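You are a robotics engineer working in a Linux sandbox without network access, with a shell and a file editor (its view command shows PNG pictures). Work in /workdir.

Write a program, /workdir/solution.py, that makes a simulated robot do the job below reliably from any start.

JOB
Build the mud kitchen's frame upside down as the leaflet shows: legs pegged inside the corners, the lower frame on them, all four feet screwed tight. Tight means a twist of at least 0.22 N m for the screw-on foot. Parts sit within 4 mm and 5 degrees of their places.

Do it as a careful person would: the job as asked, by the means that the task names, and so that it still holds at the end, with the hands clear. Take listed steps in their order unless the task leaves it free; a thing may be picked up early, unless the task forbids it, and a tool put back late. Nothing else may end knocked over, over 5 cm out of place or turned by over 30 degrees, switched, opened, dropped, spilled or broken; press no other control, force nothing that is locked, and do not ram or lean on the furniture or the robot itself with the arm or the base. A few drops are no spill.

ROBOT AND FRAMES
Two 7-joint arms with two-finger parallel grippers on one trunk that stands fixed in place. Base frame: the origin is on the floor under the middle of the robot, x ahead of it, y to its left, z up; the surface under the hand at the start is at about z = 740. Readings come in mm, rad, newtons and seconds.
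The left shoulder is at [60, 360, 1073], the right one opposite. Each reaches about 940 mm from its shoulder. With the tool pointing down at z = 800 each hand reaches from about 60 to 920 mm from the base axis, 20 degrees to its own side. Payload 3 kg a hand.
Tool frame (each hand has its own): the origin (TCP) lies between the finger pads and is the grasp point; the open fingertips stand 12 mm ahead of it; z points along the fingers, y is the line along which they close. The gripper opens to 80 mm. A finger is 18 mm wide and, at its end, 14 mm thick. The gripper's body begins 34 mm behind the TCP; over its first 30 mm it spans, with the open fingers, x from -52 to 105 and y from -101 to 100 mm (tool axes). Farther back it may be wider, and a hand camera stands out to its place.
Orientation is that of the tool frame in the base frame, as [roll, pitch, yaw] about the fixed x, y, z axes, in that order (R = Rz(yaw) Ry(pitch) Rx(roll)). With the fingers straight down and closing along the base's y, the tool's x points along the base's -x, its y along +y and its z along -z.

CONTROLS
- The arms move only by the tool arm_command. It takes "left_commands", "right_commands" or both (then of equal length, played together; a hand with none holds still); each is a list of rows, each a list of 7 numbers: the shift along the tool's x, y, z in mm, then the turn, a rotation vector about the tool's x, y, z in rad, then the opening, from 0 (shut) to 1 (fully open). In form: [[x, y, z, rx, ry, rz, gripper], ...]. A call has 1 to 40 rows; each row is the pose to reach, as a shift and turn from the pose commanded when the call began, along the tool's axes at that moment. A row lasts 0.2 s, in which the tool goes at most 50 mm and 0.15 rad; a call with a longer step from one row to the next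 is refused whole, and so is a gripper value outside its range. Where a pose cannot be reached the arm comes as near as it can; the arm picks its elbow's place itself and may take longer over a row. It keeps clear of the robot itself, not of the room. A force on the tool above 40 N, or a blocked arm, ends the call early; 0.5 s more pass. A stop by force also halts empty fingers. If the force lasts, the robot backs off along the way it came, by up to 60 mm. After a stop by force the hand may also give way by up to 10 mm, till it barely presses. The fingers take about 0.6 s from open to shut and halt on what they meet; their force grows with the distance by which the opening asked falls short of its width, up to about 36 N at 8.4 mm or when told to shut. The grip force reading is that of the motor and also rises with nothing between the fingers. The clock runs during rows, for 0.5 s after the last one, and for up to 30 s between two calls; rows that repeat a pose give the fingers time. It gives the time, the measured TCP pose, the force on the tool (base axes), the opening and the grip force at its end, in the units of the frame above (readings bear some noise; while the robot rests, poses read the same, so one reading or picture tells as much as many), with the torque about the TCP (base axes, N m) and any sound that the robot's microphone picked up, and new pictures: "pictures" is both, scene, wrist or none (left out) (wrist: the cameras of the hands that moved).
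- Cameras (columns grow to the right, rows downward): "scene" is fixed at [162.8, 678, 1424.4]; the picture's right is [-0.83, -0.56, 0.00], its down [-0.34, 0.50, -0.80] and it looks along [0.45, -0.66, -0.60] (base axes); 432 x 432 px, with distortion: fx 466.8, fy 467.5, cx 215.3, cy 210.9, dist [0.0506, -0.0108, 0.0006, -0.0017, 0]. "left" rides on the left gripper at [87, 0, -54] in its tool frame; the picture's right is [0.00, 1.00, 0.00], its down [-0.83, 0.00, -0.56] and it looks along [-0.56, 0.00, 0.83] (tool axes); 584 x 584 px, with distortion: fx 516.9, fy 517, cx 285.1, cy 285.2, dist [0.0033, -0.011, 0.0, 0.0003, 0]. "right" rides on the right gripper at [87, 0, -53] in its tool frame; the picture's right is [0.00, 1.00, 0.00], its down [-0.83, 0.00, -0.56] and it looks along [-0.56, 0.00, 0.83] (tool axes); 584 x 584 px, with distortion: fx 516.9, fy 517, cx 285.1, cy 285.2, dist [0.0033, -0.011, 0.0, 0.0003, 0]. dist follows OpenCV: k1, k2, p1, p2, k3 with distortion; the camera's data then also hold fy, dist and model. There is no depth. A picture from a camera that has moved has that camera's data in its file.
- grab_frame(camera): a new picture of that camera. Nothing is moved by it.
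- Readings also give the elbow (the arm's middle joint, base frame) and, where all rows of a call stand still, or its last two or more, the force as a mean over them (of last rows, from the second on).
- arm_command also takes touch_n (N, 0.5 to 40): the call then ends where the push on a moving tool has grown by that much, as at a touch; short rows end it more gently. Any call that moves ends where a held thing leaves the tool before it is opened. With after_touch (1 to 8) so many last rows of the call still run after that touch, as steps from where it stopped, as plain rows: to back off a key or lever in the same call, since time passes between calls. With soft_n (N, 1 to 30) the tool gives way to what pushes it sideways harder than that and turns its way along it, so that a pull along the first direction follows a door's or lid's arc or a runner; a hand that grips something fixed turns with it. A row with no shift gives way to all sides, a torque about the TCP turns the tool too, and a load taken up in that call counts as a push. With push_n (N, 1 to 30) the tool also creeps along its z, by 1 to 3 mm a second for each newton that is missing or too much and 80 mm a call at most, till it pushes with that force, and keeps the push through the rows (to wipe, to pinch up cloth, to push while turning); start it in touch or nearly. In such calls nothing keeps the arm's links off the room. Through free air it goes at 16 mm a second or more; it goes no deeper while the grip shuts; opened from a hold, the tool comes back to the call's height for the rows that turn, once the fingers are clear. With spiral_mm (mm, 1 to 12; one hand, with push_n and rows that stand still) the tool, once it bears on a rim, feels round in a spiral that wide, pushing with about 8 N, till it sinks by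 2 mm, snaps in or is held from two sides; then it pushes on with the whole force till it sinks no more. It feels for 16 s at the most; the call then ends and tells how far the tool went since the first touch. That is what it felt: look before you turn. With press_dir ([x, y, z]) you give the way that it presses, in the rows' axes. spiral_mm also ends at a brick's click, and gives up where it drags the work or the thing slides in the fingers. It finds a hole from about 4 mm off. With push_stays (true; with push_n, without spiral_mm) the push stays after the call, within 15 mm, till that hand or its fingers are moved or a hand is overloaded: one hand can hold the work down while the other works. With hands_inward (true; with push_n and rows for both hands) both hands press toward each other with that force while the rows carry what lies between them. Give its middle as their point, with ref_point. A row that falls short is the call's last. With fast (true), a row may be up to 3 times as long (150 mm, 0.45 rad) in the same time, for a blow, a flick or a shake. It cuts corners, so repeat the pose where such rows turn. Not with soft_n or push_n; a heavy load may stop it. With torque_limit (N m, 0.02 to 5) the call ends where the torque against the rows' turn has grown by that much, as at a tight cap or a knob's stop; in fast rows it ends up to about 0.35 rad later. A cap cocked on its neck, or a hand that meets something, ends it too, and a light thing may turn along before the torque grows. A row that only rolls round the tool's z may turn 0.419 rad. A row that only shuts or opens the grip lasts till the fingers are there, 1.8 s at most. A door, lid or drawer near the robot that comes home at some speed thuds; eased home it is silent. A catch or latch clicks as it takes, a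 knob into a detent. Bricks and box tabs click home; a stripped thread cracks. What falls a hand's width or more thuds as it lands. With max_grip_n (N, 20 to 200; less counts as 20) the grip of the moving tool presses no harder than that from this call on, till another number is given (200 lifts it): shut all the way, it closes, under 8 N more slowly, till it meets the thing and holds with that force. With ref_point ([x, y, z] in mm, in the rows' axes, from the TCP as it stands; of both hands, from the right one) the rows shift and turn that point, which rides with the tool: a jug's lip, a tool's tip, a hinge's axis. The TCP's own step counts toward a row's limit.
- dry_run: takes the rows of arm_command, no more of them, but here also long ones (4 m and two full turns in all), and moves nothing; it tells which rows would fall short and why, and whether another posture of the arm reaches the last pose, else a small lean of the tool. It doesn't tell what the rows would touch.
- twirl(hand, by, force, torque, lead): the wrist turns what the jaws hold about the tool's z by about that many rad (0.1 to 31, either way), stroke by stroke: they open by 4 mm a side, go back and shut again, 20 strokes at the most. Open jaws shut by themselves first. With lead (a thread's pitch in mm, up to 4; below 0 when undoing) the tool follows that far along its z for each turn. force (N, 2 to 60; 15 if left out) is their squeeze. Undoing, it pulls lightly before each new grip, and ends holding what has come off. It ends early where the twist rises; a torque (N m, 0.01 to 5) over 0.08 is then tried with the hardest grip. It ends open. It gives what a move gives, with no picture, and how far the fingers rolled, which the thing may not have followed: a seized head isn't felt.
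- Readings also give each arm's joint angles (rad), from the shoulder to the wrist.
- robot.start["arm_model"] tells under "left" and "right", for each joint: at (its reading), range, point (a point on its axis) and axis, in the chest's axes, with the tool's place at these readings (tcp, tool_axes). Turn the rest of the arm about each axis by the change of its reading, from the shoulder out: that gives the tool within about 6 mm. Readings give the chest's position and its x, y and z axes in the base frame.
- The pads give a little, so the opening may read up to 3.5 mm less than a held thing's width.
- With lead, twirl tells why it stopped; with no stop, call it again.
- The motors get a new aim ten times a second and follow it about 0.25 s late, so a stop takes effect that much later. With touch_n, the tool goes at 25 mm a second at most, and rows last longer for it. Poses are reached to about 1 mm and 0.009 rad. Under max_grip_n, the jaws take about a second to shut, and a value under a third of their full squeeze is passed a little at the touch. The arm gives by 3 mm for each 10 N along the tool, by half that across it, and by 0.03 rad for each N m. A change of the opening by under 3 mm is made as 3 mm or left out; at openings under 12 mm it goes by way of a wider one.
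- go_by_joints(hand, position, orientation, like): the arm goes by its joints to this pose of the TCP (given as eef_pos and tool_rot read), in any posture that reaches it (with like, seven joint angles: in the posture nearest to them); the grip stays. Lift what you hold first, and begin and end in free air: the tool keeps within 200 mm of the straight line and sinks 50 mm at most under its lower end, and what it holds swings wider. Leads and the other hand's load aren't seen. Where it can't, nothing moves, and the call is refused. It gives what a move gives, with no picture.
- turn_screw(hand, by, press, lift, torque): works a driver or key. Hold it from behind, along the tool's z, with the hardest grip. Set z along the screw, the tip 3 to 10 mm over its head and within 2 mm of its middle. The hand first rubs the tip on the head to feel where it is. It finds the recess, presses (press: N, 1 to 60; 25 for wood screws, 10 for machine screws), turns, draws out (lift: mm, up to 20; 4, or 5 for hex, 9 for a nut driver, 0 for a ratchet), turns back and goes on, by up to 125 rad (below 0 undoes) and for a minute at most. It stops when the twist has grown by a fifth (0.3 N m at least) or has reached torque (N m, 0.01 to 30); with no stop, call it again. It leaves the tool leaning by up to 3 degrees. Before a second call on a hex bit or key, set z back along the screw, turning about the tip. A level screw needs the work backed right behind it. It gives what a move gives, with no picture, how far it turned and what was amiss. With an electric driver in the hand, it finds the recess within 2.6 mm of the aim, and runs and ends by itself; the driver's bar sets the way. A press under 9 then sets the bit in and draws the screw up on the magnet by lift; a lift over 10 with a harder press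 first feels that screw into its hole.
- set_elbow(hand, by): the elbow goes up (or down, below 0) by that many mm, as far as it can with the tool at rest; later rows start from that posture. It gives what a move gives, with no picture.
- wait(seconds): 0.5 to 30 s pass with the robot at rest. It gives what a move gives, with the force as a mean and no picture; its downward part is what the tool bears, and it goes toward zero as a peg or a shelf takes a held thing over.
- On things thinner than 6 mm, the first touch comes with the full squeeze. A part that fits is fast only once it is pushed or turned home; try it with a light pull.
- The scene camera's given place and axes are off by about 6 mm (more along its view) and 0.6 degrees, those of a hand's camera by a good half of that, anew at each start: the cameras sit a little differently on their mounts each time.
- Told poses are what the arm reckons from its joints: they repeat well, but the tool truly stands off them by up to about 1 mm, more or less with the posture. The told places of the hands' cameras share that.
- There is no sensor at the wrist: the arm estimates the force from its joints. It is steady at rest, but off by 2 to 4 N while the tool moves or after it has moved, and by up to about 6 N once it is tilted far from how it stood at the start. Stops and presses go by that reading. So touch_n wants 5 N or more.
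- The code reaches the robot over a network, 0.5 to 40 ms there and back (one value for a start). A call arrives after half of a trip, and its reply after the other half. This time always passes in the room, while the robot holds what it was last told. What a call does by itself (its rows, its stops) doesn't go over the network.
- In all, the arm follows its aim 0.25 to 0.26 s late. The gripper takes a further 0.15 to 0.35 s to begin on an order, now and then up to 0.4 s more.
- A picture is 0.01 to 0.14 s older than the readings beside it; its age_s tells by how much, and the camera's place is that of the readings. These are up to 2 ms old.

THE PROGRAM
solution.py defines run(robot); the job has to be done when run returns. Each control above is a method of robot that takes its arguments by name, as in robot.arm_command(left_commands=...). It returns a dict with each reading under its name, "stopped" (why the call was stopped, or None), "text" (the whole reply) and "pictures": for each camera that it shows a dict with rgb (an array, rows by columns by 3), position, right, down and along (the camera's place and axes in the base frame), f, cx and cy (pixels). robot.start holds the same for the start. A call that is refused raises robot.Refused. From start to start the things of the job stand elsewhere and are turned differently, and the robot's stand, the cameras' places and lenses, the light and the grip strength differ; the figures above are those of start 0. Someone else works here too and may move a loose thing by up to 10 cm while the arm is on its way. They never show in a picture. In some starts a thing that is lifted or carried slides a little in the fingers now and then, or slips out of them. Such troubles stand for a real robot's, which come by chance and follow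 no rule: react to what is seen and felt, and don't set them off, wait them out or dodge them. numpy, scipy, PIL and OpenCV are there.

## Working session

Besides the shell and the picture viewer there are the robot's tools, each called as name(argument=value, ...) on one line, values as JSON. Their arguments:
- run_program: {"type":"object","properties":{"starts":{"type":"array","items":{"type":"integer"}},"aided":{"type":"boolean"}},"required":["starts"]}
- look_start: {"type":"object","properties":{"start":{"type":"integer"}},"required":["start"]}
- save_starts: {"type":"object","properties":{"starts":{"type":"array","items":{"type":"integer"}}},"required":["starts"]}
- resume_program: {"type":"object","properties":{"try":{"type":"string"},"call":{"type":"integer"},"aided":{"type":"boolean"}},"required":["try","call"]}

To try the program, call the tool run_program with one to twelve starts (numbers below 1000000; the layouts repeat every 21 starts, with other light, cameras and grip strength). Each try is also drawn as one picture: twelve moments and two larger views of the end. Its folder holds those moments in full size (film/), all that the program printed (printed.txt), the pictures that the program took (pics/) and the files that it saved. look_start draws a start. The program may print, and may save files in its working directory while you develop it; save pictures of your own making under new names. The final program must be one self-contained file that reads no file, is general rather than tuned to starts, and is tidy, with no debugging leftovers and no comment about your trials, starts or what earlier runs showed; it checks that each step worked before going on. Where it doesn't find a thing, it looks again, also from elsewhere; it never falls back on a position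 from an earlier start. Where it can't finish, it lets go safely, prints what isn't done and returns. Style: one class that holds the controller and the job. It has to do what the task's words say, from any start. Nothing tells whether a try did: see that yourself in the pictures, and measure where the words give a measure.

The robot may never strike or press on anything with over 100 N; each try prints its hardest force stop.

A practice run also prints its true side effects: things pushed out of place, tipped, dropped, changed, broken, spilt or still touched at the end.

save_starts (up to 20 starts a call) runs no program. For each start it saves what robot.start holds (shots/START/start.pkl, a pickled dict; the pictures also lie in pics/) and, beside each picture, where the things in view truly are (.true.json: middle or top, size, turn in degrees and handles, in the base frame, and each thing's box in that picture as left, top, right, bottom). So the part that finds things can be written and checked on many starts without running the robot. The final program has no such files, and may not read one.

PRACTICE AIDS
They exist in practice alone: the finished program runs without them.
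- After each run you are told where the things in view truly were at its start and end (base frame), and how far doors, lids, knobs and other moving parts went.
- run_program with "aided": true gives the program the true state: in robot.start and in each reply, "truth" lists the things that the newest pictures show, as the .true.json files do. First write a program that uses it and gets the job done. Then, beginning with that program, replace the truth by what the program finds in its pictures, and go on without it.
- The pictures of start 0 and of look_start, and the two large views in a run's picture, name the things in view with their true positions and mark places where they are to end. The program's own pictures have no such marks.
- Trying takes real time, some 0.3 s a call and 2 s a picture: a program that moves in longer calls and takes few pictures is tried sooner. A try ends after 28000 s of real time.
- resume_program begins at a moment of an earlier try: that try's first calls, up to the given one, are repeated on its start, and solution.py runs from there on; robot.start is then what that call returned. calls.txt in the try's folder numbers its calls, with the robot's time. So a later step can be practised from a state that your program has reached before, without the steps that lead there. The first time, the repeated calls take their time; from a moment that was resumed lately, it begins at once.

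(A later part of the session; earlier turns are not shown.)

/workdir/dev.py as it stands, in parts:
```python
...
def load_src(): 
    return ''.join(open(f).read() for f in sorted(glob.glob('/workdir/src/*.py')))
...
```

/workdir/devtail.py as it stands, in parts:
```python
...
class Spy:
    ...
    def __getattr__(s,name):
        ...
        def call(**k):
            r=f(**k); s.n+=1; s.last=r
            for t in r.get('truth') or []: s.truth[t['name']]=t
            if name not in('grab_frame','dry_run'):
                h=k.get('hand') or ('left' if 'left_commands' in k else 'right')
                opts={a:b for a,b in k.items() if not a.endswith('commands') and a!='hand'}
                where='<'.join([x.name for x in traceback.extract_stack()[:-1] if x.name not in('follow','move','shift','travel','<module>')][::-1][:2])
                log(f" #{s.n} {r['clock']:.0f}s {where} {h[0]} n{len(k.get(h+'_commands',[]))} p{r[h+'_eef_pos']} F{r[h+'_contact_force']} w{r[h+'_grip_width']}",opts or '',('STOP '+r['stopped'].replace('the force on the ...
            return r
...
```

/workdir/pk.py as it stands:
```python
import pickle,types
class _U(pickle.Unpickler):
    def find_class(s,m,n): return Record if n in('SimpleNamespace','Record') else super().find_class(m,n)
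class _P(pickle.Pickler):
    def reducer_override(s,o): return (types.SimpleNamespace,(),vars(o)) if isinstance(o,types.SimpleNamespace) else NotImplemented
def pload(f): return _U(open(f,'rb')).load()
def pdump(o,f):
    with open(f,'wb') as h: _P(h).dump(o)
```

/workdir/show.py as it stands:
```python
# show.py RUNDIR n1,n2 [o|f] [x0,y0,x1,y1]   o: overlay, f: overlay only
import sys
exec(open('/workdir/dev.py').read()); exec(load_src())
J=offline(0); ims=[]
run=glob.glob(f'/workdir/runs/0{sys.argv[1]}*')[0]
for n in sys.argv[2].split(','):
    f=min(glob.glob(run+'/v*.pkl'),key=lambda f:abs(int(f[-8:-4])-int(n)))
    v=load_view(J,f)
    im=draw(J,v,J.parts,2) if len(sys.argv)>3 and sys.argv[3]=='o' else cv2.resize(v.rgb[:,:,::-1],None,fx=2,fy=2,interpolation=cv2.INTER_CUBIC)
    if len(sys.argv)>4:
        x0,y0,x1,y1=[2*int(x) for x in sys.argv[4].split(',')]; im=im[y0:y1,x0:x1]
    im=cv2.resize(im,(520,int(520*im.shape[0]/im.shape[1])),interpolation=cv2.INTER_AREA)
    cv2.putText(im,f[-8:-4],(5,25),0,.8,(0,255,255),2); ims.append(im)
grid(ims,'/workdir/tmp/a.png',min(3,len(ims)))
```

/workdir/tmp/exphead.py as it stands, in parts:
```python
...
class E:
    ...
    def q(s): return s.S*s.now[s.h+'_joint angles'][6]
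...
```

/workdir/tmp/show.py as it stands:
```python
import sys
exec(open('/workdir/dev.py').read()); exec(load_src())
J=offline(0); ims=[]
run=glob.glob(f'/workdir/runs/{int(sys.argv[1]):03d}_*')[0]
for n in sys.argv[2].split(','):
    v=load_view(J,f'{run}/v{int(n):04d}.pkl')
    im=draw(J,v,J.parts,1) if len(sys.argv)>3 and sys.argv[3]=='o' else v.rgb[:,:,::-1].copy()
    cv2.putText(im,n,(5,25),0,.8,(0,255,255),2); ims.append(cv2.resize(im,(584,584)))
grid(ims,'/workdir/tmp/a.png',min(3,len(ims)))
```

```bash
cd /workdir; f() { sed -E 's/the force on the tool/F/; s/; the commanded.*//; s/F changed by as much as was asked//; s/\((right|left) hand\)//' | cut -c1-150; }; grep -B12 "SETBACK 196" runs/023_start1/log.txt | f; grep -B4 "SETBACK 58" runs/023_start4/log.txt | f; python3 show.py 23_start1 196 o; cp tmp/a.png tmp/b.png; python3 show.py 23_start4 58 o; python3 -c "
import cv2,numpy as np
cv2.imwrite('tmp/a.png',np.hstack([cv2.imread('tmp/b.png'),cv2.imread('tmp/a.png')]))"
```

```text
PICK short rail left [841.62 170.38 748.83] tilt 15 ease 11
 #189 293s go<hover l n8 p[809.5, 167.9, 856.1] F[2.7, 0.6, -2.8] w42.0   
 #190 look l hover<pick<pick
    fit short rail [841.57 171.65 748.86] d[-0.05  1.27  0.03] r[ 0.   -0.   -0.03] q0.89 n108
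 #191 295s go<pick l n2 p[852.4, 170.2, 796.8] F[1.8, 0.0, -0.5] w42.0   
 #192 296s pick<pick l n2 p[857.0, 171.4, 774.2] F[0.1, 0.8, -1.0] w42.0   
 #193 298s pick<pick l n2 p[861.7, 171.7, 757.0] F[2.3, 1.0, 1.0] w42.0 {'touch_n': 12}  
 #194 299s set_jaws<pick l n1 p[861.8, 170.7, 756.8] F[1.3, 0.9, -0.4] w29.4 {'max_grip_n': 200}  
 #195 300s pick<pick l n3 p[862.0, 170.3, 788.8] F[2.2, 0.4, -2.5] w29.4   
 #196 look l check_load<pick<pick
    fit short rail [841.94 171.82 781.01] d[0.18 0.57 0.11] r[-0.07 -0.06  0.27] q0.00 n31
    fit short rail [841.74 171.83 781.02] d[-0.02  0.58  0.12] r[-0.   -0.07  0.28] q0.00 n31
SETBACK 196 the short rail sits badly in the fingers relocate>pick>pick>check_load
 #57 112s pick<pick l n3 p[714.8, 182.2, 785.9] F[0.9, -0.4, -0.6] w29.5   
 #58 look l check_load<pick<pick
    fit short rail [698.27 170.98 780.32] d[ 0.58 -0.83 -0.12] r[ 0.1  -0.14 -0.12] q0.00 n34
    fit short rail [698.25 170.96 780.24] d[ 0.55 -0.85 -0.19] r[ 0.07 -0.05 -0.12] q0.00 n34
SETBACK 58 the short rail sits badly in the fingers relocate>pick>pick>check_load
```

View /workdir/tmp/a.png

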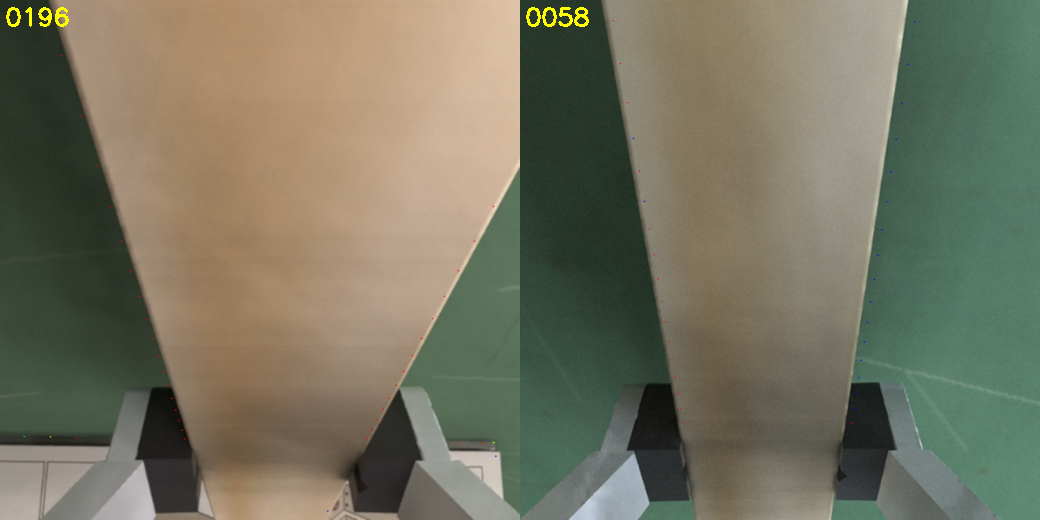

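```bash
cd /workdir; f() { sed -E 's/the force on the tool/F/; s/; the commanded.*//; s/F changed by as much as was asked//; s/\((right|left) hand\)//' | cut -c1-165; }; grep -B75 "SETBACK 285" runs/023_start2/log.txt | grep -v "fit peg" | f | tail -48; echo; grep -B12 "SETBACK 213" runs/023_start8/log.txt | f;  echo; grep -B10 "SETBACK 260" runs/023_start3/log.txt | f
```

```text
 #250 375s carry<fit_peg r n2 p[526.2, -192.7, 783.9] F[-0.2, -0.5, 1.0] w20.8   
 #251 376s go<bring r n2 p[528.8, -193.1, 854.9] F[0.0, -1.2, -0.1] w20.8   
 #252 look r check_load<bring<fit_peg
    fit frame [618.32  69.83 739.86] d[ 0.32 -1.01 -0.02] r[ 0.01  0.   -0.28] q0.94 n46
 #253 377s carry<fit_peg r n3 p[530.4, -193.9, 784.7] F[-0.8, -1.7, 1.0] w20.8   
 #254 378s carry<fit_peg r n2 p[530.7, -181.8, 783.9] F[-0.8, -2.4, 0.3] w20.8   
 #255 380s carry<fit_peg r n5 p[530.7, -178.7, 784.1] F[0.1, -1.8, -0.2] w20.8 {'touch_n': 6} STOP row 4 : 
 #256 look r fit_peg<fit_next<next_step
    fit frame [618.36  71.88 739.86] d[0.04 2.05 0.01] r[-0.    0.   -0.03] q1.00 n5
 #257 380s carry<fit_peg r n2 p[530.3, -191.9, 784.8] F[-0.6, -0.6, -0.3] w20.8   
 #258 382s go<bring r n2 p[527.5, -191.4, 854.5] F[-0.9, -1.5, -0.2] w20.8   
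 #259 look r check_load<bring<fit_peg
    fit frame [619.01  71.63 739.85] d[ 0.65 -0.25 -0.01] r[ 0.    0.   -0.15] q0.96 n47
 #260 383s carry<fit_peg r n3 p[525.5, -190.6, 786.1] F[-1.1, -0.4, 0.9] w20.8   
 #261 384s carry<fit_peg r n2 p[525.7, -180.7, 787.3] F[-0.9, -1.7, 0.1] w20.8   
 #262 385s carry<fit_peg r n6 p[525.9, -175.9, 787.5] F[-0.1, -2.4, -0.2] w20.8 {'touch_n': 6} STOP row 4 : 
 #263 look r fit_peg<fit_next<next_step
    fit frame [619.04  72.93 739.86] d[0.03 1.3  0.  ] r[-0.    0.   -0.02] q1.00 n5
 #264 386s carry<fit_peg r n2 p[524.7, -189.8, 786.0] F[-0.2, -1.9, 1.2] w20.8   
 #265 387s go<bring r n2 p[526.9, -190.4, 854.4] F[-0.6, -1.1, -1.0] w20.8   
 #266 look r check_load<bring<fit_peg
    fit frame [619.52  71.43 739.84] d[ 0.48 -1.5  -0.02] r[ 0.01  0.   -0.11] q0.94 n46
 #267 388s carry<fit_peg r n3 p[530.5, -190.1, 781.8] F[-1.0, -2.0, 1.3] w20.8   
 #268 389s carry<fit_peg r n2 p[529.4, -179.0, 783.4] F[-0.1, -3.1, -0.2] w20.8   
 #269 390s carry<fit_peg r n5 p[530.0, -174.5, 782.9] F[-0.2, -1.1, 0.8] w20.8 {'touch_n': 6} STOP row 4 : 
 #270 look r fit_peg<fit_next<next_step
    fit frame [619.64  75.47 739.85] d[0.11 4.04 0.01] r[-0.    0.   -0.03] q0.20 n1
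    fit frame [619.71  77.86 739.84] d[0.19 6.43 0.  ] r[-0.    0.   -0.08] q1.00 n5
 #271 391s carry<fit_peg r n1 p[529.5, -183.3, 783.2] F[0.2, 0.0, 0.8] w20.8   
 #272 392s go<bring r n2 p[526.8, -184.2, 853.1] F[-0.3, -2.3, 0.6] w20.8   
 #273 look r check_load<bring<fit_peg
    fit frame [620.05  76.34 739.82] d[ 0.34 -1.52 -0.02] r[ 0.    0.   -0.32] q0.98 n48
 #274 393s carry<fit_peg r n3 p[529.2, -185.0, 787.7] F[0.7, -2.0, 0.4] w20.8   
 #275 394s carry<fit_peg r n2 p[529.2, -173.0, 786.6] F[-0.2, -3.1, 0.5] w20.8   
 #276 396s carry<fit_peg r n5 p[529.4, -170.7, 786.8] F[0.1, -1.9, 1.1] w20.8 {'touch_n': 6} STOP row 4 : 
 #277 look r fit_peg<fit_next<next_step
    fit frame [620.17  79.62 739.83] d[0.12 3.28 0.01] r[-0.    0.   -0.01] q1.00 n5
 #278 396s carry<fit_peg r n2 p[528.7, -181.6, 786.5] F[-0.7, -0.5, -0.4] w20.8   
 #279 398s go<bring r n2 p[526.3, -181.2, 854.7] F[-1.0, -0.2, -0.3] w20.8   
 #280 look r check_load<bring<fit_peg
    fit frame [620.5   79.69 739.82] d[ 0.33  0.08 -0.01] r[ 0.    0.   -0.36] q0.90 n44
 #281 399s carry<fit_peg r n3 p[523.0, -180.3, 782.0] F[-0.8, -0.7, 0.3] w20.8   
 #282 400s carry<fit_peg r n2 p[523.8, -169.7, 783.0] F[-0.7, -1.5, -0.6] w20.8   
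 #283 401s carry<fit_peg r n6 p[523.7, -167.2, 782.8] F[0.0, -1.9, 0.5] w20.8 {'touch_n': 6} STOP row 3 : 
 #284 look r fit_peg<fit_next<next_step
    fit frame [620.58  81.59 739.82] d[0.08 1.89 0.01] r[-0.    0.   -0.03] q1.00 n4
 #285 402s carry<fit_peg r n2 p[522.6, -178.4, 782.7] F[0.0, -1.2, -0.5] w20.8   
SETBACK 285 the peg doesn't find its hole fit_next>fit_peg

    fit peg [ 477.17 -169.1   779.66] d[-0.96  0.76 -0.11] r[-0.01 -0.02  0.03] q0.19 n14
    fit peg [ 474.73 -184.33  779.66] d[-1.21 -2.67 -0.11] r[-0.14  0.03  0.14] q0.20 n21
INSPECT peg [-180.    88.5   40. ] [-0.45  1.04  0.06] [-0.01 -0.09 -0.04] 0.48214285714285715
STATE 207
PICK peg right [ 574.47 -251.11  750.72] tilt 14 ease 21
 #208 347s go<hover r n20 p[565.0, -319.0, 858.4] F[0.8, 2.5, 2.0] w42.0   
 #209 look r hover<pick<pick
    fit peg [ 575.16 -248.54  750.75] d[0.69 2.57 0.02] r[ 0.01 -0.   -0.04] q0.98 n153
 #210 348s go<pick r n2 p[571.1, -273.1, 795.3] F[1.3, 0.2, 4.3] w42.0   
 #211 349s pick<pick r n1 p[573.2, -269.6, 776.4] F[0.0, 2.3, 1.6] w42.0   
 #212 351s pick<pick r n2 p[573.1, -264.2, 757.6] F[1.7, 1.5, 2.2] w42.0 {'touch_n': 12}  
 #213 352s set_jaws<pick r n1 p[573.1, -264.6, 757.5] F[1.0, 1.0, 2.2] w0.0 {'max_grip_n': 200}  
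SETBACK 213 the peg isn't between the fingers as it should be fit_next>pick>pick>check_grip

 #254 look l hover<pick<pick
    fit peg [515.35 202.4  750.8 ] d[0.16 0.49 0.01] r[-0.   -0.    0.24] q0.93 n145
 #255 388s go<pick l n2 p[508.3, 225.0, 795.4] F[0.8, 0.5, 0.0] w41.8   
 #256 389s pick<pick l n2 p[510.2, 220.5, 775.9] F[0.7, -0.9, -0.1] w41.8   
 #257 390s pick<pick l n3 p[511.2, 215.9, 756.4] F[0.1, 0.6, 0.1] w41.8 {'touch_n': 12}  
 #258 392s set_jaws<pick l n1 p[511.1, 215.8, 756.4] F[0.1, 0.5, 0.1] w21.2 {'max_grip_n': 200}  
 #259 393s pick<pick l n3 p[510.3, 216.3, 786.8] F[0.0, 0.3, -3.2] w21.4   
 #260 look l check_load<pick<pick
    fit peg [514.66 202.96 781.15] d[ 0.12  0.04 -0.  ] r[0. 0. 0.] q0.14 n10
    fit peg [513.64 205.07 779.41] d[-0.9   2.15 -1.74] r[11.62  2.93 -0.05] q0.98 n55
SETBACK 260 the left hand didn't get through fit_next>fit_peg>bring>go
```

```bash
cd /workdir; f() { sed -E 's/the force on the tool/F/; s/; the commanded.*//; s/F changed by as much as was asked//; s/\((right|left) hand\)//' | cut -c1-140; }; awk '/ #21[0-9] /,/ #237 /' runs/023_start2/log.txt | f | head -48; echo; awk '/SETBACK 285/,/INSPECT peg/' runs/023_start2/log.txt | grep -v -E "survey|go_home"| f | tail -34
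```

```text
 #210 335s push_peg<fit_peg r n5 p[705.6, -178.3, 788.1] F[-1.0, -2.4, 0.6] w0.0   
 #211 337s push_peg<fit_peg r n8 p[705.4, -160.4, 788.5] F[0.0, -8.4, 0.6] w0.0 {'touch_n': 15}  
 #212 338s push_peg<fit_peg r n2 p[704.6, -186.6, 789.1] F[-0.7, 0.2, -0.3] w0.0   
 #213 343s look_at<inspect r n20 p[686.3, -100.7, 969.9] F[0.0, -1.9, 1.0] w79.7   
 #214 look r look_at<inspect<inspect
    fit frame [616.49  58.77 739.85] d[-0.3  -1.52 -0.  ] r[-0.   -0.    0.21] q0.97 n94
    fit peg [ 706.23 -121.97  779.8 ] d[ 1.51 -0.59  0.03] r[ 0.13  0.02 -0.02] q0.46 n26
    fit peg [ 706.24 -122.03  779.44] d[ 1.53  5.35 -0.32] r[-0.01  0.02 -0.05] q0.52 n29
    fit peg [ 706.22 -134.96  779.71] d[ 1.52 -0.58 -0.05] r[ 0.01  0.01 -0.03] q0.13 n10
    fit peg [ 706.81 -149.3   779.77] d[ 2.13 -2.92  0.01] r[ 0.15  0.   -0.03] q0.19 n17
INSPECT peg [-180.   -88.5   40. ] [-0.64 -1.52 -0.32] [ 0.02  0.01 -0.05] 0.5178571428571429
STATE 214
PICK peg right [ 449.12 -271.23  750.74] tilt 20 ease 30
 #215 347s go<hover r n17 p[455.1, -347.4, 851.3] F[-0.6, -0.6, 1.6] w41.9   
 #216 look r hover<pick<pick
    fit peg [ 448.17 -271.65  750.74] d[-0.95 -0.42  0.01] r[ 0.01  0.   -0.14] q0.91 n125
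 #217 348s go<pick r n2 p[450.3, -299.7, 794.6] F[0.3, -2.1, 0.9] w41.9   
 #218 349s pick<pick r n1 p[451.4, -293.0, 777.9] F[0.1, -2.3, 1.6] w41.9   
 #219 350s pick<pick r n3 p[449.8, -287.0, 757.6] F[0.4, -1.8, 1.2] w41.9 {'touch_n': 12}  
 #220 352s set_jaws<pick r n1 p[450.1, -286.9, 757.5] F[0.5, -1.4, 1.5] w20.8 {'max_grip_n': 200}  
 #221 353s pick<pick r n3 p[449.7, -286.8, 789.2] F[-0.7, -1.1, 0.0] w20.8   
 #222 look r check_load<pick<pick
    fit peg [ 446.44 -271.64  782.45] d[-1.33 -0.09  0.01] r[-0.  0. -0.] q0.65 n36
    fit peg [ 446.01 -273.71  784.01] d[-1.77 -2.16  1.56] r[ 1.21 -0.52  0.35] q0.96 n45
 #223 354s go<bring r n4 p[531.1, -205.9, 855.2] F[-0.9, -2.4, 0.2] w20.8   
 #224 look r check_load<bring<fit_peg
    fit peg [ 528.29 -192.75  849.77] d[ 0.02 -0.   -0.  ] r[ 0.  0. -0.] q0.80 n37
    fit peg [ 528.37 -193.82  851.28] d[ 0.1  -1.07  1.51] r[ 2.92 -0.08 -0.32] q0.89 n40
    fit frame [616.54  60.54 739.85] d[ 0.05  1.77 -0.  ] r[ 0.   -0.    0.02] q0.96 n47
 #225 356s carry<fit_peg r n3 p[530.1, -205.2, 785.9] F[-0.8, -1.2, 1.3] w20.8   
 #226 356s carry<fit_peg r n2 p[530.9, -192.8, 784.5] F[-0.8, -2.6, 0.3] w20.8   
 #227 358s carry<fit_peg r n5 p[530.8, -190.2, 784.8] F[-0.5, -2.3, 0.0] w20.8 {'touch_n': 6} STOP row 3 : 
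 #228 look r fit_peg<fit_next<next_step
    fit frame [616.54  60.9  739.85] d[0.   0.36 0.  ] r[-0.  0. -0.] q1.00 n4
 #229 359s carry<fit_peg r n2 p[529.9, -205.0, 785.6] F[-0.3, -0.4, 0.2] w20.8   
 #230 360s go<bring r n2 p[530.4, -204.0, 855.1] F[0.1, -1.8, -1.2] w20.8   
 #231 look r check_load<bring<fit_peg
    fit peg [ 527.39 -190.87  849.62] d[-0.3   0.    0.01] r[-0. -0.  0.] q0.80 n39
    fit peg [ 527.56 -191.16  851.05] d[-0.13 -0.28  1.43] r[ 2.13  0.23 -0.28] q0.91 n40
    fit frame [616.73  60.92 739.86] d[0.19 0.02 0.01] r[-0.    0.   -0.01] q0.98 n48
 #232 361s carry<fit_peg r n3 p[531.3, -202.7, 786.6] F[-0.5, -2.1, 0.4] w20.8   
 #233 362s carry<fit_peg r n2 p[529.9, -193.0, 786.3] F[-1.2, -2.6, -0.2] w20.8   
 #234 363s carry<fit_peg r n6 p[530.9, -190.3, 786.7] F[-0.4, -1.8, 0.1] w20.8 {'touch_n': 6} STOP row 4 : 
 #235 look r fit_peg<fit_next<next_step
    fit frame [616.74  61.78 739.86] d[0.   0.86 0.  ] r[-0.    0.   -0.01] q1.00 n4
 #236 364s carry<fit_peg r n2 p[529.9, -202.9, 786.1] F[-0.2, 0.5, 1.9] w20.8   
 #237 365s go<bring r n2 p[531.2, -202.8, 854.4] F[-0.3, -1.5, -0.1] w20.8   

    fit peg [ 524.35 -168.23  849.86] d[ 0.26 -0.01 -0.  ] r[-0.  0. -0.] q0.73 n36
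    fit peg [ 524.02 -170.7   851.79] d[-0.07 -2.48  1.93] r[ 2.06 -0.2  -0.13] q0.87 n41
    fit frame [622.08  80.2  739.86] d[-1.43 -0.18 -0.01] r[ 0.   -0.   -0.14] q0.94 n44
 #339 477s carry<fit_peg r n3 p[525.4, -179.7, 784.6] F[-0.6, -2.0, 1.1] w20.8   
 #340 478s carry<fit_peg r n2 p[524.6, -167.7, 784.6] F[-0.7, -2.3, 0.1] w20.8   
 #341 479s carry<fit_peg r n5 p[524.9, -165.2, 785.5] F[0.2, -1.8, 0.2] w20.8 {'touch_n': 6} STOP row 4 : 
 #342 look r fit_peg<fit_next<next_step
    fit frame [622.2   82.71 739.87] d[0.12 2.51 0.01] r[-0.    0.   -0.03] q1.00 n4
 #343 480s carry<fit_peg r n2 p[524.0, -177.3, 784.5] F[0.1, -0.5, 1.6] w20.8   
 #344 481s go<bring r n2 p[524.2, -177.2, 854.4] F[0.2, -1.3, -0.1] w20.8   
 #345 look r check_load<bring<fit_peg
    fit peg [ 522.16 -165.18  849.26] d[-0.05  0.    0.  ] r[-0.  0.  0.] q0.71 n35
    fit peg [ 522.15 -165.14  849.23] d[-0.05  0.04 -0.03] r[-0.32 -0.22  0.03] q0.77 n36
    fit frame [622.03  82.07 739.85] d[-0.17 -0.64 -0.01] r[ 0.   -0.   -0.13] q0.95 n39
 #346 482s carry<fit_peg r n3 p[523.3, -177.2, 788.2] F[0.3, -1.4, 0.5] w20.8   
 #347 483s carry<fit_peg r n2 p[525.1, -166.3, 786.7] F[-0.7, -1.9, 0.5] w20.8   
 #348 485s carry<fit_peg r n5 p[525.0, -151.5, 787.5] F[-0.1, -2.9, -0.4] w20.8 {'touch_n': 6}  
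 #349 look r fit_peg<fit_next<next_step
    fit frame [622.08  82.9  739.85] d[0.04 0.83 0.  ] r[-0.   -0.    0.01] q1.00 n5
 #350 487s carry<fit_peg r n9 p[526.5, -118.0, 785.5] F[0.4, -3.7, 2.5] w20.8 {'touch_n': 6}  
 #351 488s set_jaws<fit_peg r n1 p[526.3, -118.1, 784.5] F[0.3, -2.8, 0.8] w41.9   
 #352 489s fit_peg<fit_next r n3 p[524.6, -159.2, 784.8] F[0.3, 0.0, 0.3] w41.9   
 #353 491s go<push_peg r n2 p[522.1, -177.9, 788.9] F[-0.3, -0.4, -0.4] w0.0   
 #354 492s push_peg<fit_peg r n5 p[523.5, -151.3, 788.0] F[0.3, -1.7, 0.3] w0.0   
 #355 494s push_peg<fit_peg r n8 p[524.7, -132.1, 788.6] F[-0.9, -7.1, 0.1] w0.0 {'touch_n': 15}  
 #356 495s push_peg<fit_peg r n2 p[523.0, -158.7, 789.7] F[-0.8, -1.6, 0.1] w0.0   
 #357 500s look_at<inspect r n22 p[502.9, -79.1, 969.5] F[0.0, -0.9, 1.5] w79.7   
 #358 look r look_at<inspect<inspect
    fit frame [621.4   82.36 739.85] d[-0.68 -0.53 -0.  ] r[ 0.    0.   -0.08] q0.94 n74
    fit peg [526.09 -93.72 780.  ] d[ 1.84 -0.6   0.13] r[0.09 0.02 0.04] q0.52 n29
    fit peg [525.86 -99.53 780.  ] d[ 1.91 -0.42  0.13] r[-0.    0.03 -0.19] q0.30 n21
    fit peg [ 525.37 -106.86  779.86] d[ 1.75 -0.76 -0.01] r[ 0.02  0.02 -0.02] q0.22 n17
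    fit peg [ 526.38 -121.3   779.72] d[ 3.35 -3.21 -0.15] r[-0.4   0.01  0.19] q0.30 n31
INSPECT peg [-180.    88.5   40. ] [-0.51 -1.87  0.13] [ 0.03 -0.08  0.04] 0.5178571428571429
```

```bash
cd /workdir; python3 - <<'E'
exec(open('dev.py').read()); exec(load_src())
for n in (222,224,228,235,242,249,256,263,270,277,284,342,349,358):
    rec,parts,mount=pload(f'runs/023_start2/v{n:04d}.pkl')
    p=rec['hands']['right'][0]
    print(n,p,[(t['name'][:5],t['centre'],t['yaw'],t['tilt']) for t in rec['truth'] if np.hypot(t['centre'][0]-p[0],t['centre'][1]-p[1])<150 or 'frame' in t['name']],[q['p'] for q in parts if q['kind']=='frame'])
print(mount)
E
python3 show.py 23_start2 224,228,235,256,342,349 o
```

```text
222 [ 448.66 -287.03  788.41] [('uptur', [619.0, 59.0, 773.0], 90.0, 0), ('red l', [448.0, -258.0, 783.0], 2.0, 90)] [array([616.49,  58.77, 739.85])]
224 [ 530.06 -206.17  854.42] [('uptur', [619.0, 59.0, 773.0], 90.0, 0), ('pine ', [531.0, -90.0, 849.0], 90.0, 0), ('red l', [531.0, -177.0, 848.0], -108.0, 89)] [array([616.49,  58.77, 739.85])]
228 [ 529.71 -190.5   784.01] [('uptur', [619.0, 59.0, 773.0], 90.0, 0), ('pine ', [531.0, -90.0, 849.0], 90.0, 0), ('red l', [531.0, -162.0, 778.0], -113.0, 89)] [array([616.54,  60.54, 739.85])]
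235 [ 529.84 -190.5   786.05] [('uptur', [619.0, 60.0, 773.0], 90.0, 0), ('pine ', [531.0, -89.0, 849.0], 90.0, 0), ('red l', [531.0, -162.0, 779.0], -94.0, 87)] [array([616.73,  60.92, 739.86])]
242 [ 529.42 -180.43  782.66] [('uptur', [621.0, 69.0, 773.0], 89.0, 0), ('pine ', [531.0, -79.0, 849.0], 89.0, 0), ('red l', [531.0, -152.0, 775.0], -94.0, 87)] [array([616.94,  61.52, 739.87])]
249 [ 526.13 -179.67  784.01] [('uptur', [621.0, 69.0, 773.0], 89.0, 0), ('pine ', [531.0, -78.0, 849.0], 89.0, 0), ('red l', [528.0, -151.0, 777.0], -90.0, 87)] [array([617.99,  70.1 , 739.87])]
256 [ 529.69 -178.92  783.32] [('uptur', [622.0, 71.0, 773.0], 89.0, 0), ('pine ', [531.0, -76.0, 849.0], 89.0, 0), ('red l', [531.0, -150.0, 776.0], -95.0, 86)] [array([618.32,  69.83, 739.86])]
263 [ 524.94 -176.18  786.77] [('uptur', [622.0, 71.0, 773.0], 89.0, 0), ('pine ', [531.0, -76.0, 849.0], 89.0, 0), ('red l', [526.0, -148.0, 779.0], -96.0, 87)] [array([619.01,  71.63, 739.85])]
270 [ 529.06 -174.84  782.11] [('uptur', [622.0, 76.0, 773.0], 88.0, 0), ('pine ', [530.0, -70.0, 849.0], 88.0, 0), ('red l', [531.0, -146.0, 774.0], -94.0, 86)] [array([619.52,  71.43, 739.84])]
277 [ 528.47 -171.07  786.04] [('uptur', [623.0, 79.0, 773.0], 88.0, 0), ('pine ', [530.0, -67.0, 849.0], 88.0, 0), ('red l', [530.0, -143.0, 778.0], -97.0, 86)] [array([620.05,  76.34, 739.82])]
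284 [ 522.63 -167.58  782.04] [('uptur', [624.0, 80.0, 773.0], 88.0, 0), ('pine ', [530.0, -66.0, 849.0], 88.0, 0), ('red l', [525.0, -139.0, 774.0], -94.0, 86)] [array([620.5 ,  79.69, 739.82])]
342 [ 523.82 -165.49  784.73] [('uptur', [624.0, 82.0, 773.0], 87.0, 0), ('pine ', [530.0, -63.0, 849.0], 87.0, 0), ('red l', [526.0, -137.0, 778.0], -88.0, 88)] [array([622.08,  80.2 , 739.86])]
349 [ 523.89 -151.77  786.78] [('uptur', [624.0, 82.0, 773.0], 87.0, 0), ('pine ', [530.0, -63.0, 849.0], 87.0, 0), ('red l', [526.0, -124.0, 780.0], -97.0, 88)] [array([622.03,  82.07, 739.85])]
358 [501.8  -79.36 968.79] [('uptur', [624.0, 83.0, 773.0], 87.0, 0), ('pine ', [529.0, -61.0, 849.0], 87.0, 0), ('red l', [528.0, -79.0, 780.0], 168.0, 92)] [array([622.08,  82.9 , 739.85])]
{'left': array([-3.29,  0.44, -1.94, -0.  , -0.  , -0.  ]), 'right': array([ 4.17, -1.98,  3.85, -0.  , -0.  ,  0.  ])}
```

View /workdir/tmp/a.png

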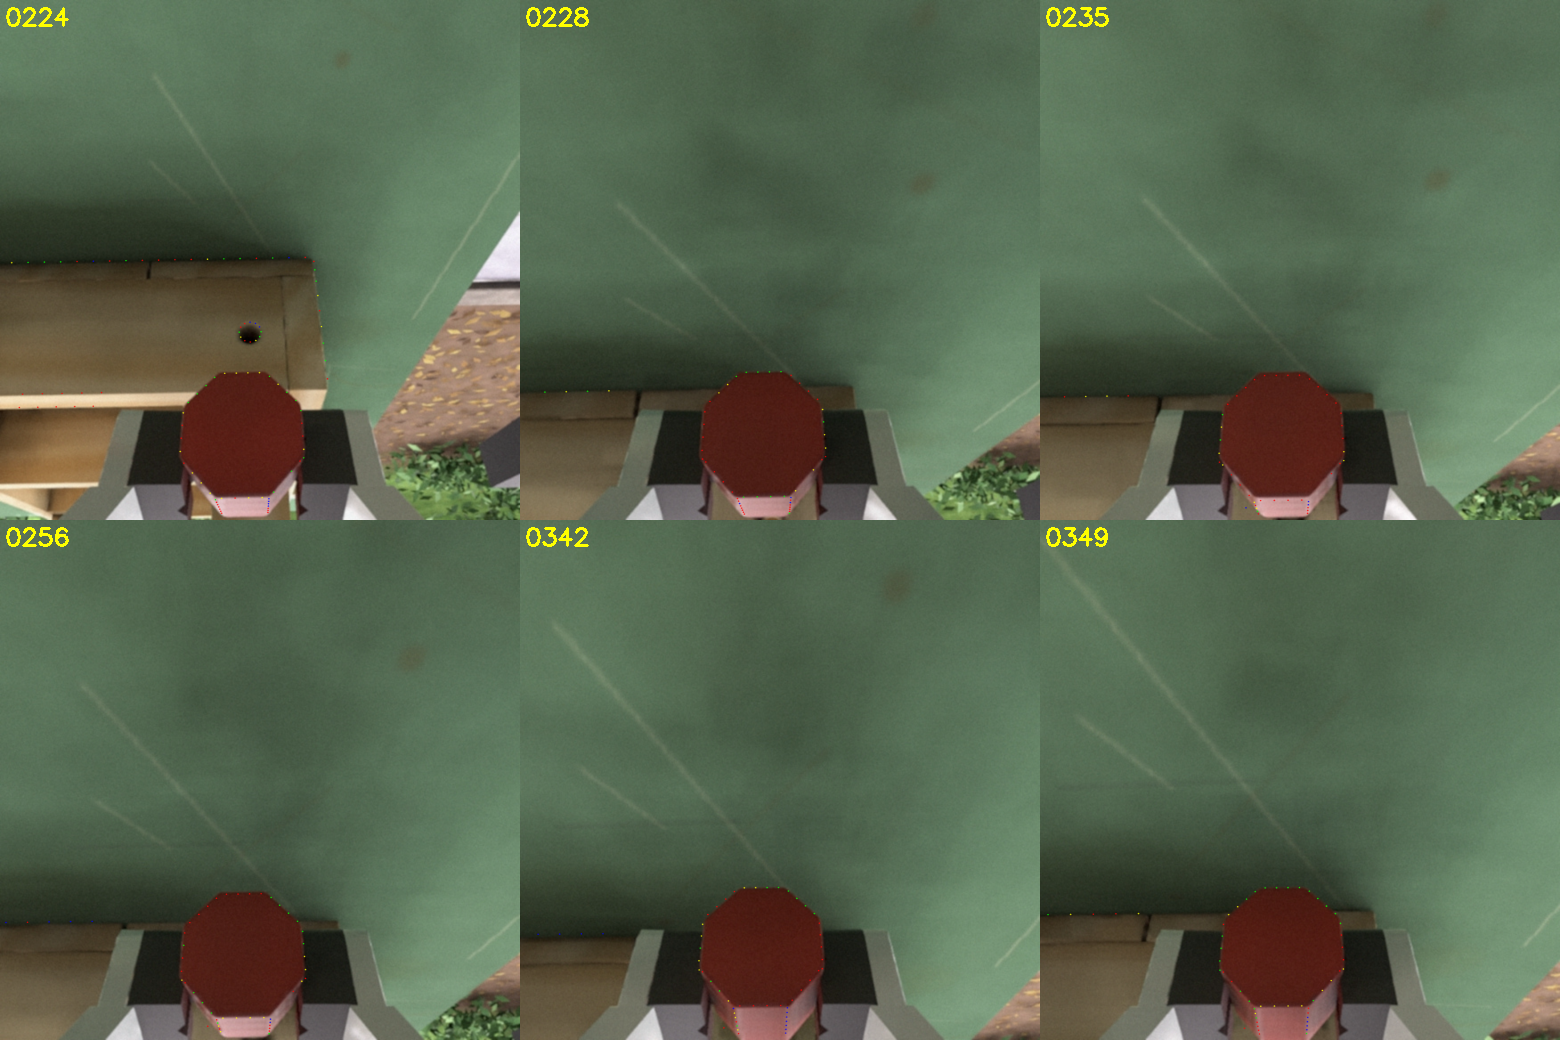

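```bash
cd /workdir; cat > stats.py <<'E'
import sys,glob,re
for d in sorted(glob.glob(f'/workdir/runs/{sys.argv[1]}_start*')):
    out=[];cur=None
    for l in open(d+'/log.txt'):
        if l.startswith('PICK'):
            k=l[5:].split(' left')[0].split(' right')[0]; cur=[k[0].upper() if 'rail' in k else k[:2] if k[0]=='f' else k[0],0,'']; out.append(cur)
        elif cur and l.startswith('PUT'): cur[2]+='>'
        elif l.startswith('SETBACK'): out.append(['!'+l.split()[1],0,''])
        elif cur and re.search(r'look . (fit_peg|check_load<bring<fit_leg|check_load<engages)|roll<catches . n13 .*hard',l): cur[1]+=1
    print(d.split('_')[-1],' '.join(f"{a}{n or ''}{c}" for a,n,c in out))
E
python3 stats.py 023; python3 stats.py 022; grep -h -A1 "fit peg.*r\[-*0\. " runs/023_*/log.txt | grep -A1 -B0 "r\[ *-*0\.  *-*0\.  *-*0\.\]" | grep "fit peg" | awk '{print}' | sed -E 's/.*d\[/d[/' | paste - - | awk 'NR%3==0' | head -30
```

```text
start1 l> p> fo> fo> l> L> l> l> fo> fr> S> !196 S> !247 S> !298 S> !349 S> !400 S> !451 S !502
start2 l> fo> fo> fo> fr> l2 l1 l1 l1 p1 p9> !285 p2 p1 p1 L2 L !440 L !487 !589 !687 !785 !849
start3 fo> fo> l> l> fr> l1 l1 l1 l1 p1 p1 p1 p> !260 p6 !363 p1 L2 L2 S2 S2 fo fo fo fo !867 !965 !1063 !1161 !1259
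start4 l> S> !58 S> !109 S> fo> fr> l1 l1 l1 l1 p1 p1 p1 p1 L2 L2 S2 S2 fo fo> !650 fo> !795 fo fo fo> !1074 fo
start6 fo> l> fo> fr !86 fr> fo> l1 l1 l1 l1 p1 p1 p1 p1 !327 L2 L2 S2 S3 fo fo fo fo
start7 l> fo> fo> l> fo> fr> l1 l1 l1 l1 p1 p1 p1 p1 L2 L2 S2 S2 fo fo> !524 fo> !669 fo fo fo
start8 fo> l> fo> fr> fo> l1 l1 l1 l1 p1 p !213 p1 p1 p1 L4 L2 S2 S2 fo fo> !609 fo fo fo> !863 fo> !974 fo> !1119 fo> !1264 fo !1409
start9 p> fo> fo> fo> l !104 l> fo> l1 l1 l1 l1 p1 p1 p1 p1 L2 L2 S2 S2 fo fo fo fo> !732 fo
start0 fo> fo> fr> l1 l1 l1 l1 p1 p1 p1 p1 L2 L2 S6 S4 fo fo fo
start11 fo> l> fo> l1 l1 l1 l1 p1 p1 p1 p1 L2 L2 S2 S2 fo fo fo fo
start5 fo> fo> fo> fo
d[-1.33 -0.09  0.01] r[-0.  0. -0.] q0.65 n36	d[-1.77 -2.16  1.56] r[ 1.21 -0.52  0.35] q0.96 n45
d[-0.46  0.01  0.01] r[-0.  0. -0.] q0.91 n43	d[-0.52  0.33 -0.08] r[-0.61  0.07  0.12] q0.83 n38
d[ 0.26 -0.01 -0.  ] r[-0.  0. -0.] q0.73 n36	d[-0.07 -2.48  1.93] r[ 2.06 -0.2  -0.13] q0.87 n41
d[-0.18  0.03 -0.  ] r[-0.  0.  0.] q0.73 n40	d[-0.79 -1.65  1.33] r[ 0.05 -0.54  1.03] q0.94 n49
d[ 0.12  0.04 -0.  ] r[0. 0. 0.] q0.14 n10	d[-0.9   2.15 -1.74] r[11.62  2.93 -0.05] q0.98 n55
d[-0.4   0.07 -0.  ] r[-0.  0.  0.] q1.00 n25	d[-0.34 -0.23 -0.31] r[0.07 0.25 0.05] q0.60 n31
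d[ 0.03 -0.01 -0.  ] r[-0.  0. -0.] q0.93 n62	d[-0.05 -0.2  -0.26] r[ 0.38 -0.13 -0.05] q0.93 n63
d[ 0.88 -0.32  0.  ] r[-0.  0. -0.] q0.90 n60	d[ 0.63 -1.26  0.65] r[-0.88 -0.19 -0.18] q0.98 n65
d[0.26 0.   0.  ] r[-0.  0. -0.] q0.86 n62	d[ 0.26 -0.01  0.36] r[ 0.05  0.01 -0.1 ] q0.89 n64
d[ 0.17 -0.    0.  ] r[-0.  0.  0.] q0.82 n62	d[0.16 0.2  0.18] r[ 0.03 -0.02  0.01] q0.84 n62
d[ 0.31 -0.03 -0.  ] r[-0.  0. -0.] q0.94 n63	d[ 0.29 -1.81  0.19] r[-0.54 -0.33 -0.02] q0.95 n70
d[ 0.19 -0.07 -0.  ] r[-0.  0. -0.] q0.93 n65	d[ 0.06 -0.39 -0.49] r[0.26 0.32 0.1 ] q0.90 n65
d[ 0.1  -0.02  0.  ] r[-0.  0.  0.] q0.98 n79	d[0.14 0.2  0.04] r[-0.01 -0.12  0.03] q0.95 n77
d[-0.22 -0.    0.  ] r[-0.  0.  0.] q0.69 n104	d[-0.21  0.32  1.43] r[0.45 0.23 0.08] q0.83 n124
d[-0.98  0.46 -0.  ] r[-0.  0.  0.] q0.85 n52	d[0.19 2.47 0.65] r[-0.   -0.4   0.02] q0.94 n60
```

```bash
cd /workdir; f() { sed -E 's/the force on the tool/F/; s/; the commanded.*//; s/F changed by as much as was asked//; s/\((right|left) hand\)//' | cut -c1-165; }; grep -B14 "SETBACK 363" runs/023_start3/log.txt | f; echo; grep -B7 "SETBACK 327" runs/023_start6/log.txt | f;  echo; grep -B6 "SETBACK 440" runs/023_start2/log.txt | f; echo;  grep -B12 -A8 "SETBACK 487" runs/023_start2/log.txt | f; echo; grep -B5 -A4 "SETBACK 86" runs/023_start6/log.txt | f; grep -B3 -A4 "SETBACK 104" runs/023_start9/log.txt | f
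```

```text
    fit frame [577.42 -75.41 739.82] d[-0.37 -1.92  0.01] r[ 0.   -0.   -0.05] q0.71 n5
 #353 505s carry<fit_peg l n10 p[705.4, 131.5, 782.8] F[0.0, -0.6, 0.9] w21.2 {'touch_n': 6} STOP row 7 : 
 #354 506s carry<fit_peg l n6 p[704.1, 127.4, 781.6] F[0.5, -0.1, -0.8] w21.2 {'touch_n': 6} STOP row 4 : 
 #355 507s carry<fit_peg l n5 p[704.1, 124.5, 782.3] F[0.2, 0.6, 0.4] w21.2 {'touch_n': 6} STOP row 4 : 
 #356 508s set_jaws<fit_peg l n1 p[704.1, 124.3, 782.3] F[0.3, 0.5, 0.5] w42.2   
 #357 510s fit_peg<fit_next l n3 p[711.5, 165.8, 781.7] F[0.3, -0.9, 0.1] w42.2   
 #358 511s go<push_peg l n1 p[712.5, 168.8, 788.4] F[1.3, 0.7, -1.3] w0.0   
 #359 512s push_peg<fit_peg l n5 p[708.2, 141.8, 788.5] F[0.1, 0.3, -0.3] w0.0   
 #360 514s push_peg<fit_peg l n7 p[704.1, 121.4, 787.9] F[0.6, 0.2, 0.4] w0.0 {'touch_n': 15}  
 #361 515s push_peg<fit_peg l n2 p[709.2, 150.8, 788.1] F[-0.4, 0.6, 0.8] w0.0   
 #362 520s look_at<inspect l n18 p[677.3, 64.5, 969.8] F[-1.6, 0.0, 1.2] w80.0   
 #363 look l look_at<inspect<inspect
    fit frame [579.57 -78.04 739.82] d[ 2.16 -2.63  0.  ] r[ 0.    0.   -0.42] q0.20 n21
    fit frame [576.01 -69.58 739.82] d[-1.41  5.83  0.  ] r[ 0.    0.   -2.67] q0.38 n28
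SETBACK 363 the frame isn't where it was fit_next>inspect>inspect>see_frame

    fit peg [ 687.94 -126.75  780.02] d[ 0.4  -3.1   0.12] r[ 0.17  0.   -0.05] q0.16 n14
INSPECT peg [180.   88.5  40. ] [-0.96 -1.33 -0.25] [0.04 0.12 0.06] 0.6029411764705882
STATE 323
 #324 516s look_at<fit_next r n6 p[674.5, -7.4, 1046.7] F[-2.4, 2.1, 0.2] w79.6   
 #325 516s look_at<fit_next r n4 p[674.2, -7.1, 1047.7] F[-1.5, 0.4, 0.3] w79.6   
 #326 517s look_at<fit_next r n6 p[675.3, -4.8, 1051.8] F[-2.2, -0.3, -0.5] w79.6   
 #327 519s look_at<fit_next r n8 p[678.4, 42.5, 1105.1] F[-1.8, 2.3, -0.6] w79.6   
SETBACK 327 the right hand didn't get a view fit_next>look_at

 #438 look l look_at<fit_next<next_step
    fit frame [623.04  83.05 739.84] d[2.55 0.92 0.01] r[-0.   -0.    0.01] q0.97 n282
PICK long rail left [671.7  523.23 748.79] tilt 0 ease 30
 #439 615s go<hover l n13 p[782.2, 533.7, 863.6] F[-0.8, -2.6, -1.9] w41.9   
 #440 look l hover<pick<pick
    fit long rail [672.25 522.78 748.83] d[ 0.55 -0.45  0.04] r[-0.   -0.   -0.08] q0.87 n195
SETBACK 440 the long rail isn't where it was fit_next>pick>pick>recheck

 #479 678s go<hover l n13 p[782.0, 532.8, 863.5] F[-0.3, 0.2, -1.4] w41.9   
 #480 look l hover<pick<pick
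    fit long rail [671.6  523.28 748.5 ] d[0.12 0.13 0.03] r[-0.    0.   -0.02] q0.99 n189
 #481 680s go<pick l n2 p[758.4, 530.7, 794.6] F[-0.9, 0.5, -0.6] w41.9   
 #482 681s pick<pick l n2 p[758.1, 531.6, 773.7] F[-1.7, 0.5, 0.1] w41.9   
 #483 682s pick<pick l n2 p[758.2, 530.5, 754.4] F[-0.1, -0.4, -0.4] w41.9 {'touch_n': 12}  
 #484 684s set_jaws<pick l n1 p[758.1, 530.8, 754.3] F[0.2, -0.2, -0.3] w29.4 {'max_grip_n': 200}  
 #485 685s pick<pick l n3 p[757.5, 531.0, 785.6] F[-1.3, 1.2, -2.0] w29.4   
 #486 look l check_load<pick<pick
    fit long rail [671.25 522.99 780.18] d[ 0.25 -0.3   0.12] r[-0.02 -0.08 -0.19] q0.83 n69
    fit long rail [671.3  522.96 781.78] d[ 0.29 -0.33  1.71] r[-0.25  0.54 -0.17] q0.90 n72
 #487 687s go<bring l n17 p[758.5, 531.4, 920.9] F[-0.9, -0.6, -0.9] w0.0  STOP row 4 : the held thing left the tool
SETBACK 487 the long rail isn't between the fingers as it should be fit_next>fit_rail>bring>go>check_grip
STATE 487
 #488 688s set_jaws<free_hands l n1 p[758.5, 531.3, 921.1] F[-0.6, -0.4, -1.0] w12.1   
 #489 689s free_hands<build l n3 p[758.8, 531.8, 961.8] F[-0.9, -0.6, -3.4] w12.1   
 #490 690s free_hands<build l n2 p[758.6, 530.1, 1038.8] F[1.2, 1.2, -1.7] w12.1   
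 #491 694s go_home<survey l n18 p[398.9, 600.2, 1199.8] F[-1.2, 0.5, -0.2] w12.1   
 #492 698s survey<build l n16 p[546.9, -51.8, 1199.1] F[-0.8, 0.2, -1.9] w79.7   
 #493 look l survey<build<run
 #494 700s survey<build l n6 p[350.1, 49.8, 1199.8] F[0.6, 0.1, -1.4] w79.7   

 #82 140s go<pick l n2 p[654.8, 36.9, 832.3] F[0.5, 0.6, -0.8] w50.2   
 #83 141s pick<pick l n2 p[654.4, 37.4, 810.9] F[1.6, 1.2, 0.2] w50.2   
 #84 142s pick<pick l n2 p[654.8, 37.4, 791.7] F[-0.4, 0.9, 0.7] w50.2 {'touch_n': 12}  
 #85 144s set_jaws<pick l n1 p[654.6, 36.5, 791.9] F[0.2, -1.6, -1.7] w16.1 {'max_grip_n': 200}  
 #86 145s pick<pick l n3 p[655.3, 37.8, 824.5] F[0.4, 0.2, 0.0] w0.0  STOP row 3 : the held thing left the tool
SETBACK 86 the frame isn't between the fingers as it should be relocate>pick>pick>check_load>check_grip
STATE 86
 #87 146s set_jaws<free_hands l n1 p[655.4, 37.8, 824.4] F[0.1, 0.4, 0.1] w12.0   
 #88 147s free_hands<build l n3 p[654.9, 37.9, 864.2] F[2.6, -0.3, -1.2] w12.0   
 #89 149s free_hands<build l n5 p[655.6, 38.0, 1039.7] F[1.0, 0.9, -1.2] w12.0   
 #102 180s pick<pick l n3 p[625.5, 247.4, 907.6] F[0.8, 0.7, -0.4] w50.4 {'touch_n': 12}  
 #103 181s set_jaws<pick l n1 p[625.5, 247.5, 907.3] F[0.3, 1.1, -0.8] w29.9 {'max_grip_n': 200}  
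 #104 182s pick<pick l n3 p[624.9, 247.7, 938.9] F[0.5, 0.8, -1.9] w6.8  STOP row 3 : the held thing left the tool
SETBACK 104 the leg isn't between the fingers as it should be relocate>pick>pick>check_load>check_grip
STATE 104
 #105 183s set_jaws<free_hands l n1 p[624.9, 247.8, 939.0] F[0.5, 0.8, -1.9] w18.7   
 #106 184s free_hands<build l n2 p[624.7, 247.8, 979.1] F[0.4, 1.2, -1.8] w18.7   
 #107 185s free_hands<build l n2 p[625.3, 247.8, 1040.1] F[-0.7, 0.2, -1.2] w18.7   
```

```bash
cd /workdir; python3 - <<'E'
exec(open('dev.py').read()); exec(load_src())
for run,ns in (('3',(352,363,367)),):
  for n in ns:
    rec,parts,mount=pload(min(glob.glob(f'runs/023_start{run}/v*.pkl'),key=lambda f:abs(int(f[-8:-4])-n)))
    print(n,[(t['name'][:5],t['centre'],t['yaw'],t['tilt']) for t in rec['truth'] if 'frame' in t['name'] or 'peg' in t['name'] or 'leg' in t['name']],[q['p'] for q in parts if q['kind']=='frame'])
for f in sorted(glob.glob('runs/023_start2/v0[5-6]*.pkl'))[:12]:
    rec,parts,mount=pload(f); print(f[-8:],[(t['centre'],t['yaw'],t['tilt'],t['foot_top_z']) for t in rec['truth'] if 'long' in t['name']])
E
python3 show.py 23_start3 363 o; cp tmp/a.png tmp/b.png; python3 show.py 23_start2 440,507 o; python3 -c "
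import cv2,numpy as np
cv2.imwrite('tmp/a.png',np.hstack([cv2.imread('tmp/b.png'),cv2.imread('tmp/a.png')]))"
```

```text
352 [('uptur', [578.0, -74.0, 773.0], -101.0, 0), ('pine ', [692.0, 55.0, 849.0], -101.0, 0), ('red l', [521.0, 105.0, 780.0], 160.0, 92), ('pine ', [638.0, -236.0, 849.0], -101.0, 0), ('red l', [460.0, -221.0, 780.0], -2.0, 92), ('pine ', [463.0, -204.0, 849.0], 80.0, 0), ('red l', [635.0, -254.0, 780.0], 161.0, 92), ('pine ', [518.0, 87.0, 849.0], -101.0, 0), ('red l', [704.0, 123.0, 764.0], -99.0, 62)] [array([577.78, -73.5 , 739.82])]
363 [('uptur', [570.0, -94.0, 773.0], -103.0, 0), ('pine ', [690.0, 30.0, 849.0], -103.0, 0), ('red l', [521.0, 88.0, 780.0], 158.0, 92), ('pine ', [624.0, -258.0, 849.0], -103.0, 0), ('red l', [447.0, -235.0, 780.0], -4.0, 92), ('pine ', [451.0, -218.0, 849.0], 77.0, 0), ('red l', [620.0, -276.0, 780.0], 158.0, 92), ('pine ', [518.0, 71.0, 849.0], -103.0, 0), ('red l', [701.0, 104.0, 751.0], -9.0, 90)] [array([577.42, -75.41, 739.82])]
367 [('uptur', [570.0, -94.0, 773.0], -103.0, 0), ('pine ', [690.0, 30.0, 849.0], -103.0, 0), ('red l', [521.0, 88.0, 780.0], 158.0, 92), ('pine ', [624.0, -258.0, 849.0], -103.0, 0), ('red l', [447.0, -235.0, 780.0], -4.0, 92), ('pine ', [451.0, -218.0, 849.0], 77.0, 0), ('red l', [620.0, -276.0, 780.0], 158.0, 92), ('pine ', [518.0, 71.0, 849.0], -103.0, 0), ('red l', [701.0, 104.0, 751.0], -9.0, 90)] [array([576.01, -69.58, 739.82])]
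0501.pkl [([690.0, 526.0, 755.0], 1.0, 90, [740.0, 770.0]), ([711.0, 77.0, 929.0], 87.0, 0, [920.0, 938.0])]
0503.pkl [([690.0, 526.0, 755.0], 1.0, 90, [740.0, 770.0]), ([711.0, 77.0, 929.0], 87.0, 0, [920.0, 938.0])]
0505.pkl [([690.0, 526.0, 755.0], 1.0, 90, [740.0, 770.0]), ([711.0, 77.0, 929.0], 87.0, 0, [920.0, 938.0])]
0507.pkl [([690.0, 526.0, 755.0], 1.0, 90, [740.0, 770.0]), ([711.0, 77.0, 929.0], 87.0, 0, [920.0, 938.0])]
0509.pkl [([690.0, 526.0, 755.0], 1.0, 90, [740.0, 770.0]), ([711.0, 77.0, 929.0], 87.0, 0, [920.0, 938.0])]
0511.pkl [([690.0, 526.0, 755.0], 1.0, 90, [740.0, 770.0]), ([711.0, 77.0, 929.0], 87.0, 0, [920.0, 938.0])]
0513.pkl [([690.0, 526.0, 755.0], 1.0, 90, [740.0, 770.0]), ([711.0, 77.0, 929.0], 87.0, 0, [920.0, 938.0])]
0515.pkl [([690.0, 526.0, 755.0], 1.0, 90, [740.0, 770.0]), ([711.0, 77.0, 929.0], 87.0, 0, [920.0, 938.0])]
0517.pkl [([690.0, 526.0, 755.0], 1.0, 90, [740.0, 770.0]), ([711.0, 77.0, 929.0], 87.0, 0, [920.0, 938.0])]
0519.pkl [([690.0, 526.0, 755.0], 1.0, 90, [740.0, 770.0]), ([711.0, 77.0, 929.0], 87.0, 0, [920.0, 938.0])]
0521.pkl [([690.0, 526.0, 755.0], 1.0, 90, [740.0, 770.0]), ([711.0, 77.0, 929.0], 87.0, 0, [920.0, 938.0])]
0523.pkl [([690.0, 526.0, 755.0], 1.0, 90, [740.0, 770.0]), ([711.0, 77.0, 929.0], 87.0, 0, [920.0, 938.0])]
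```

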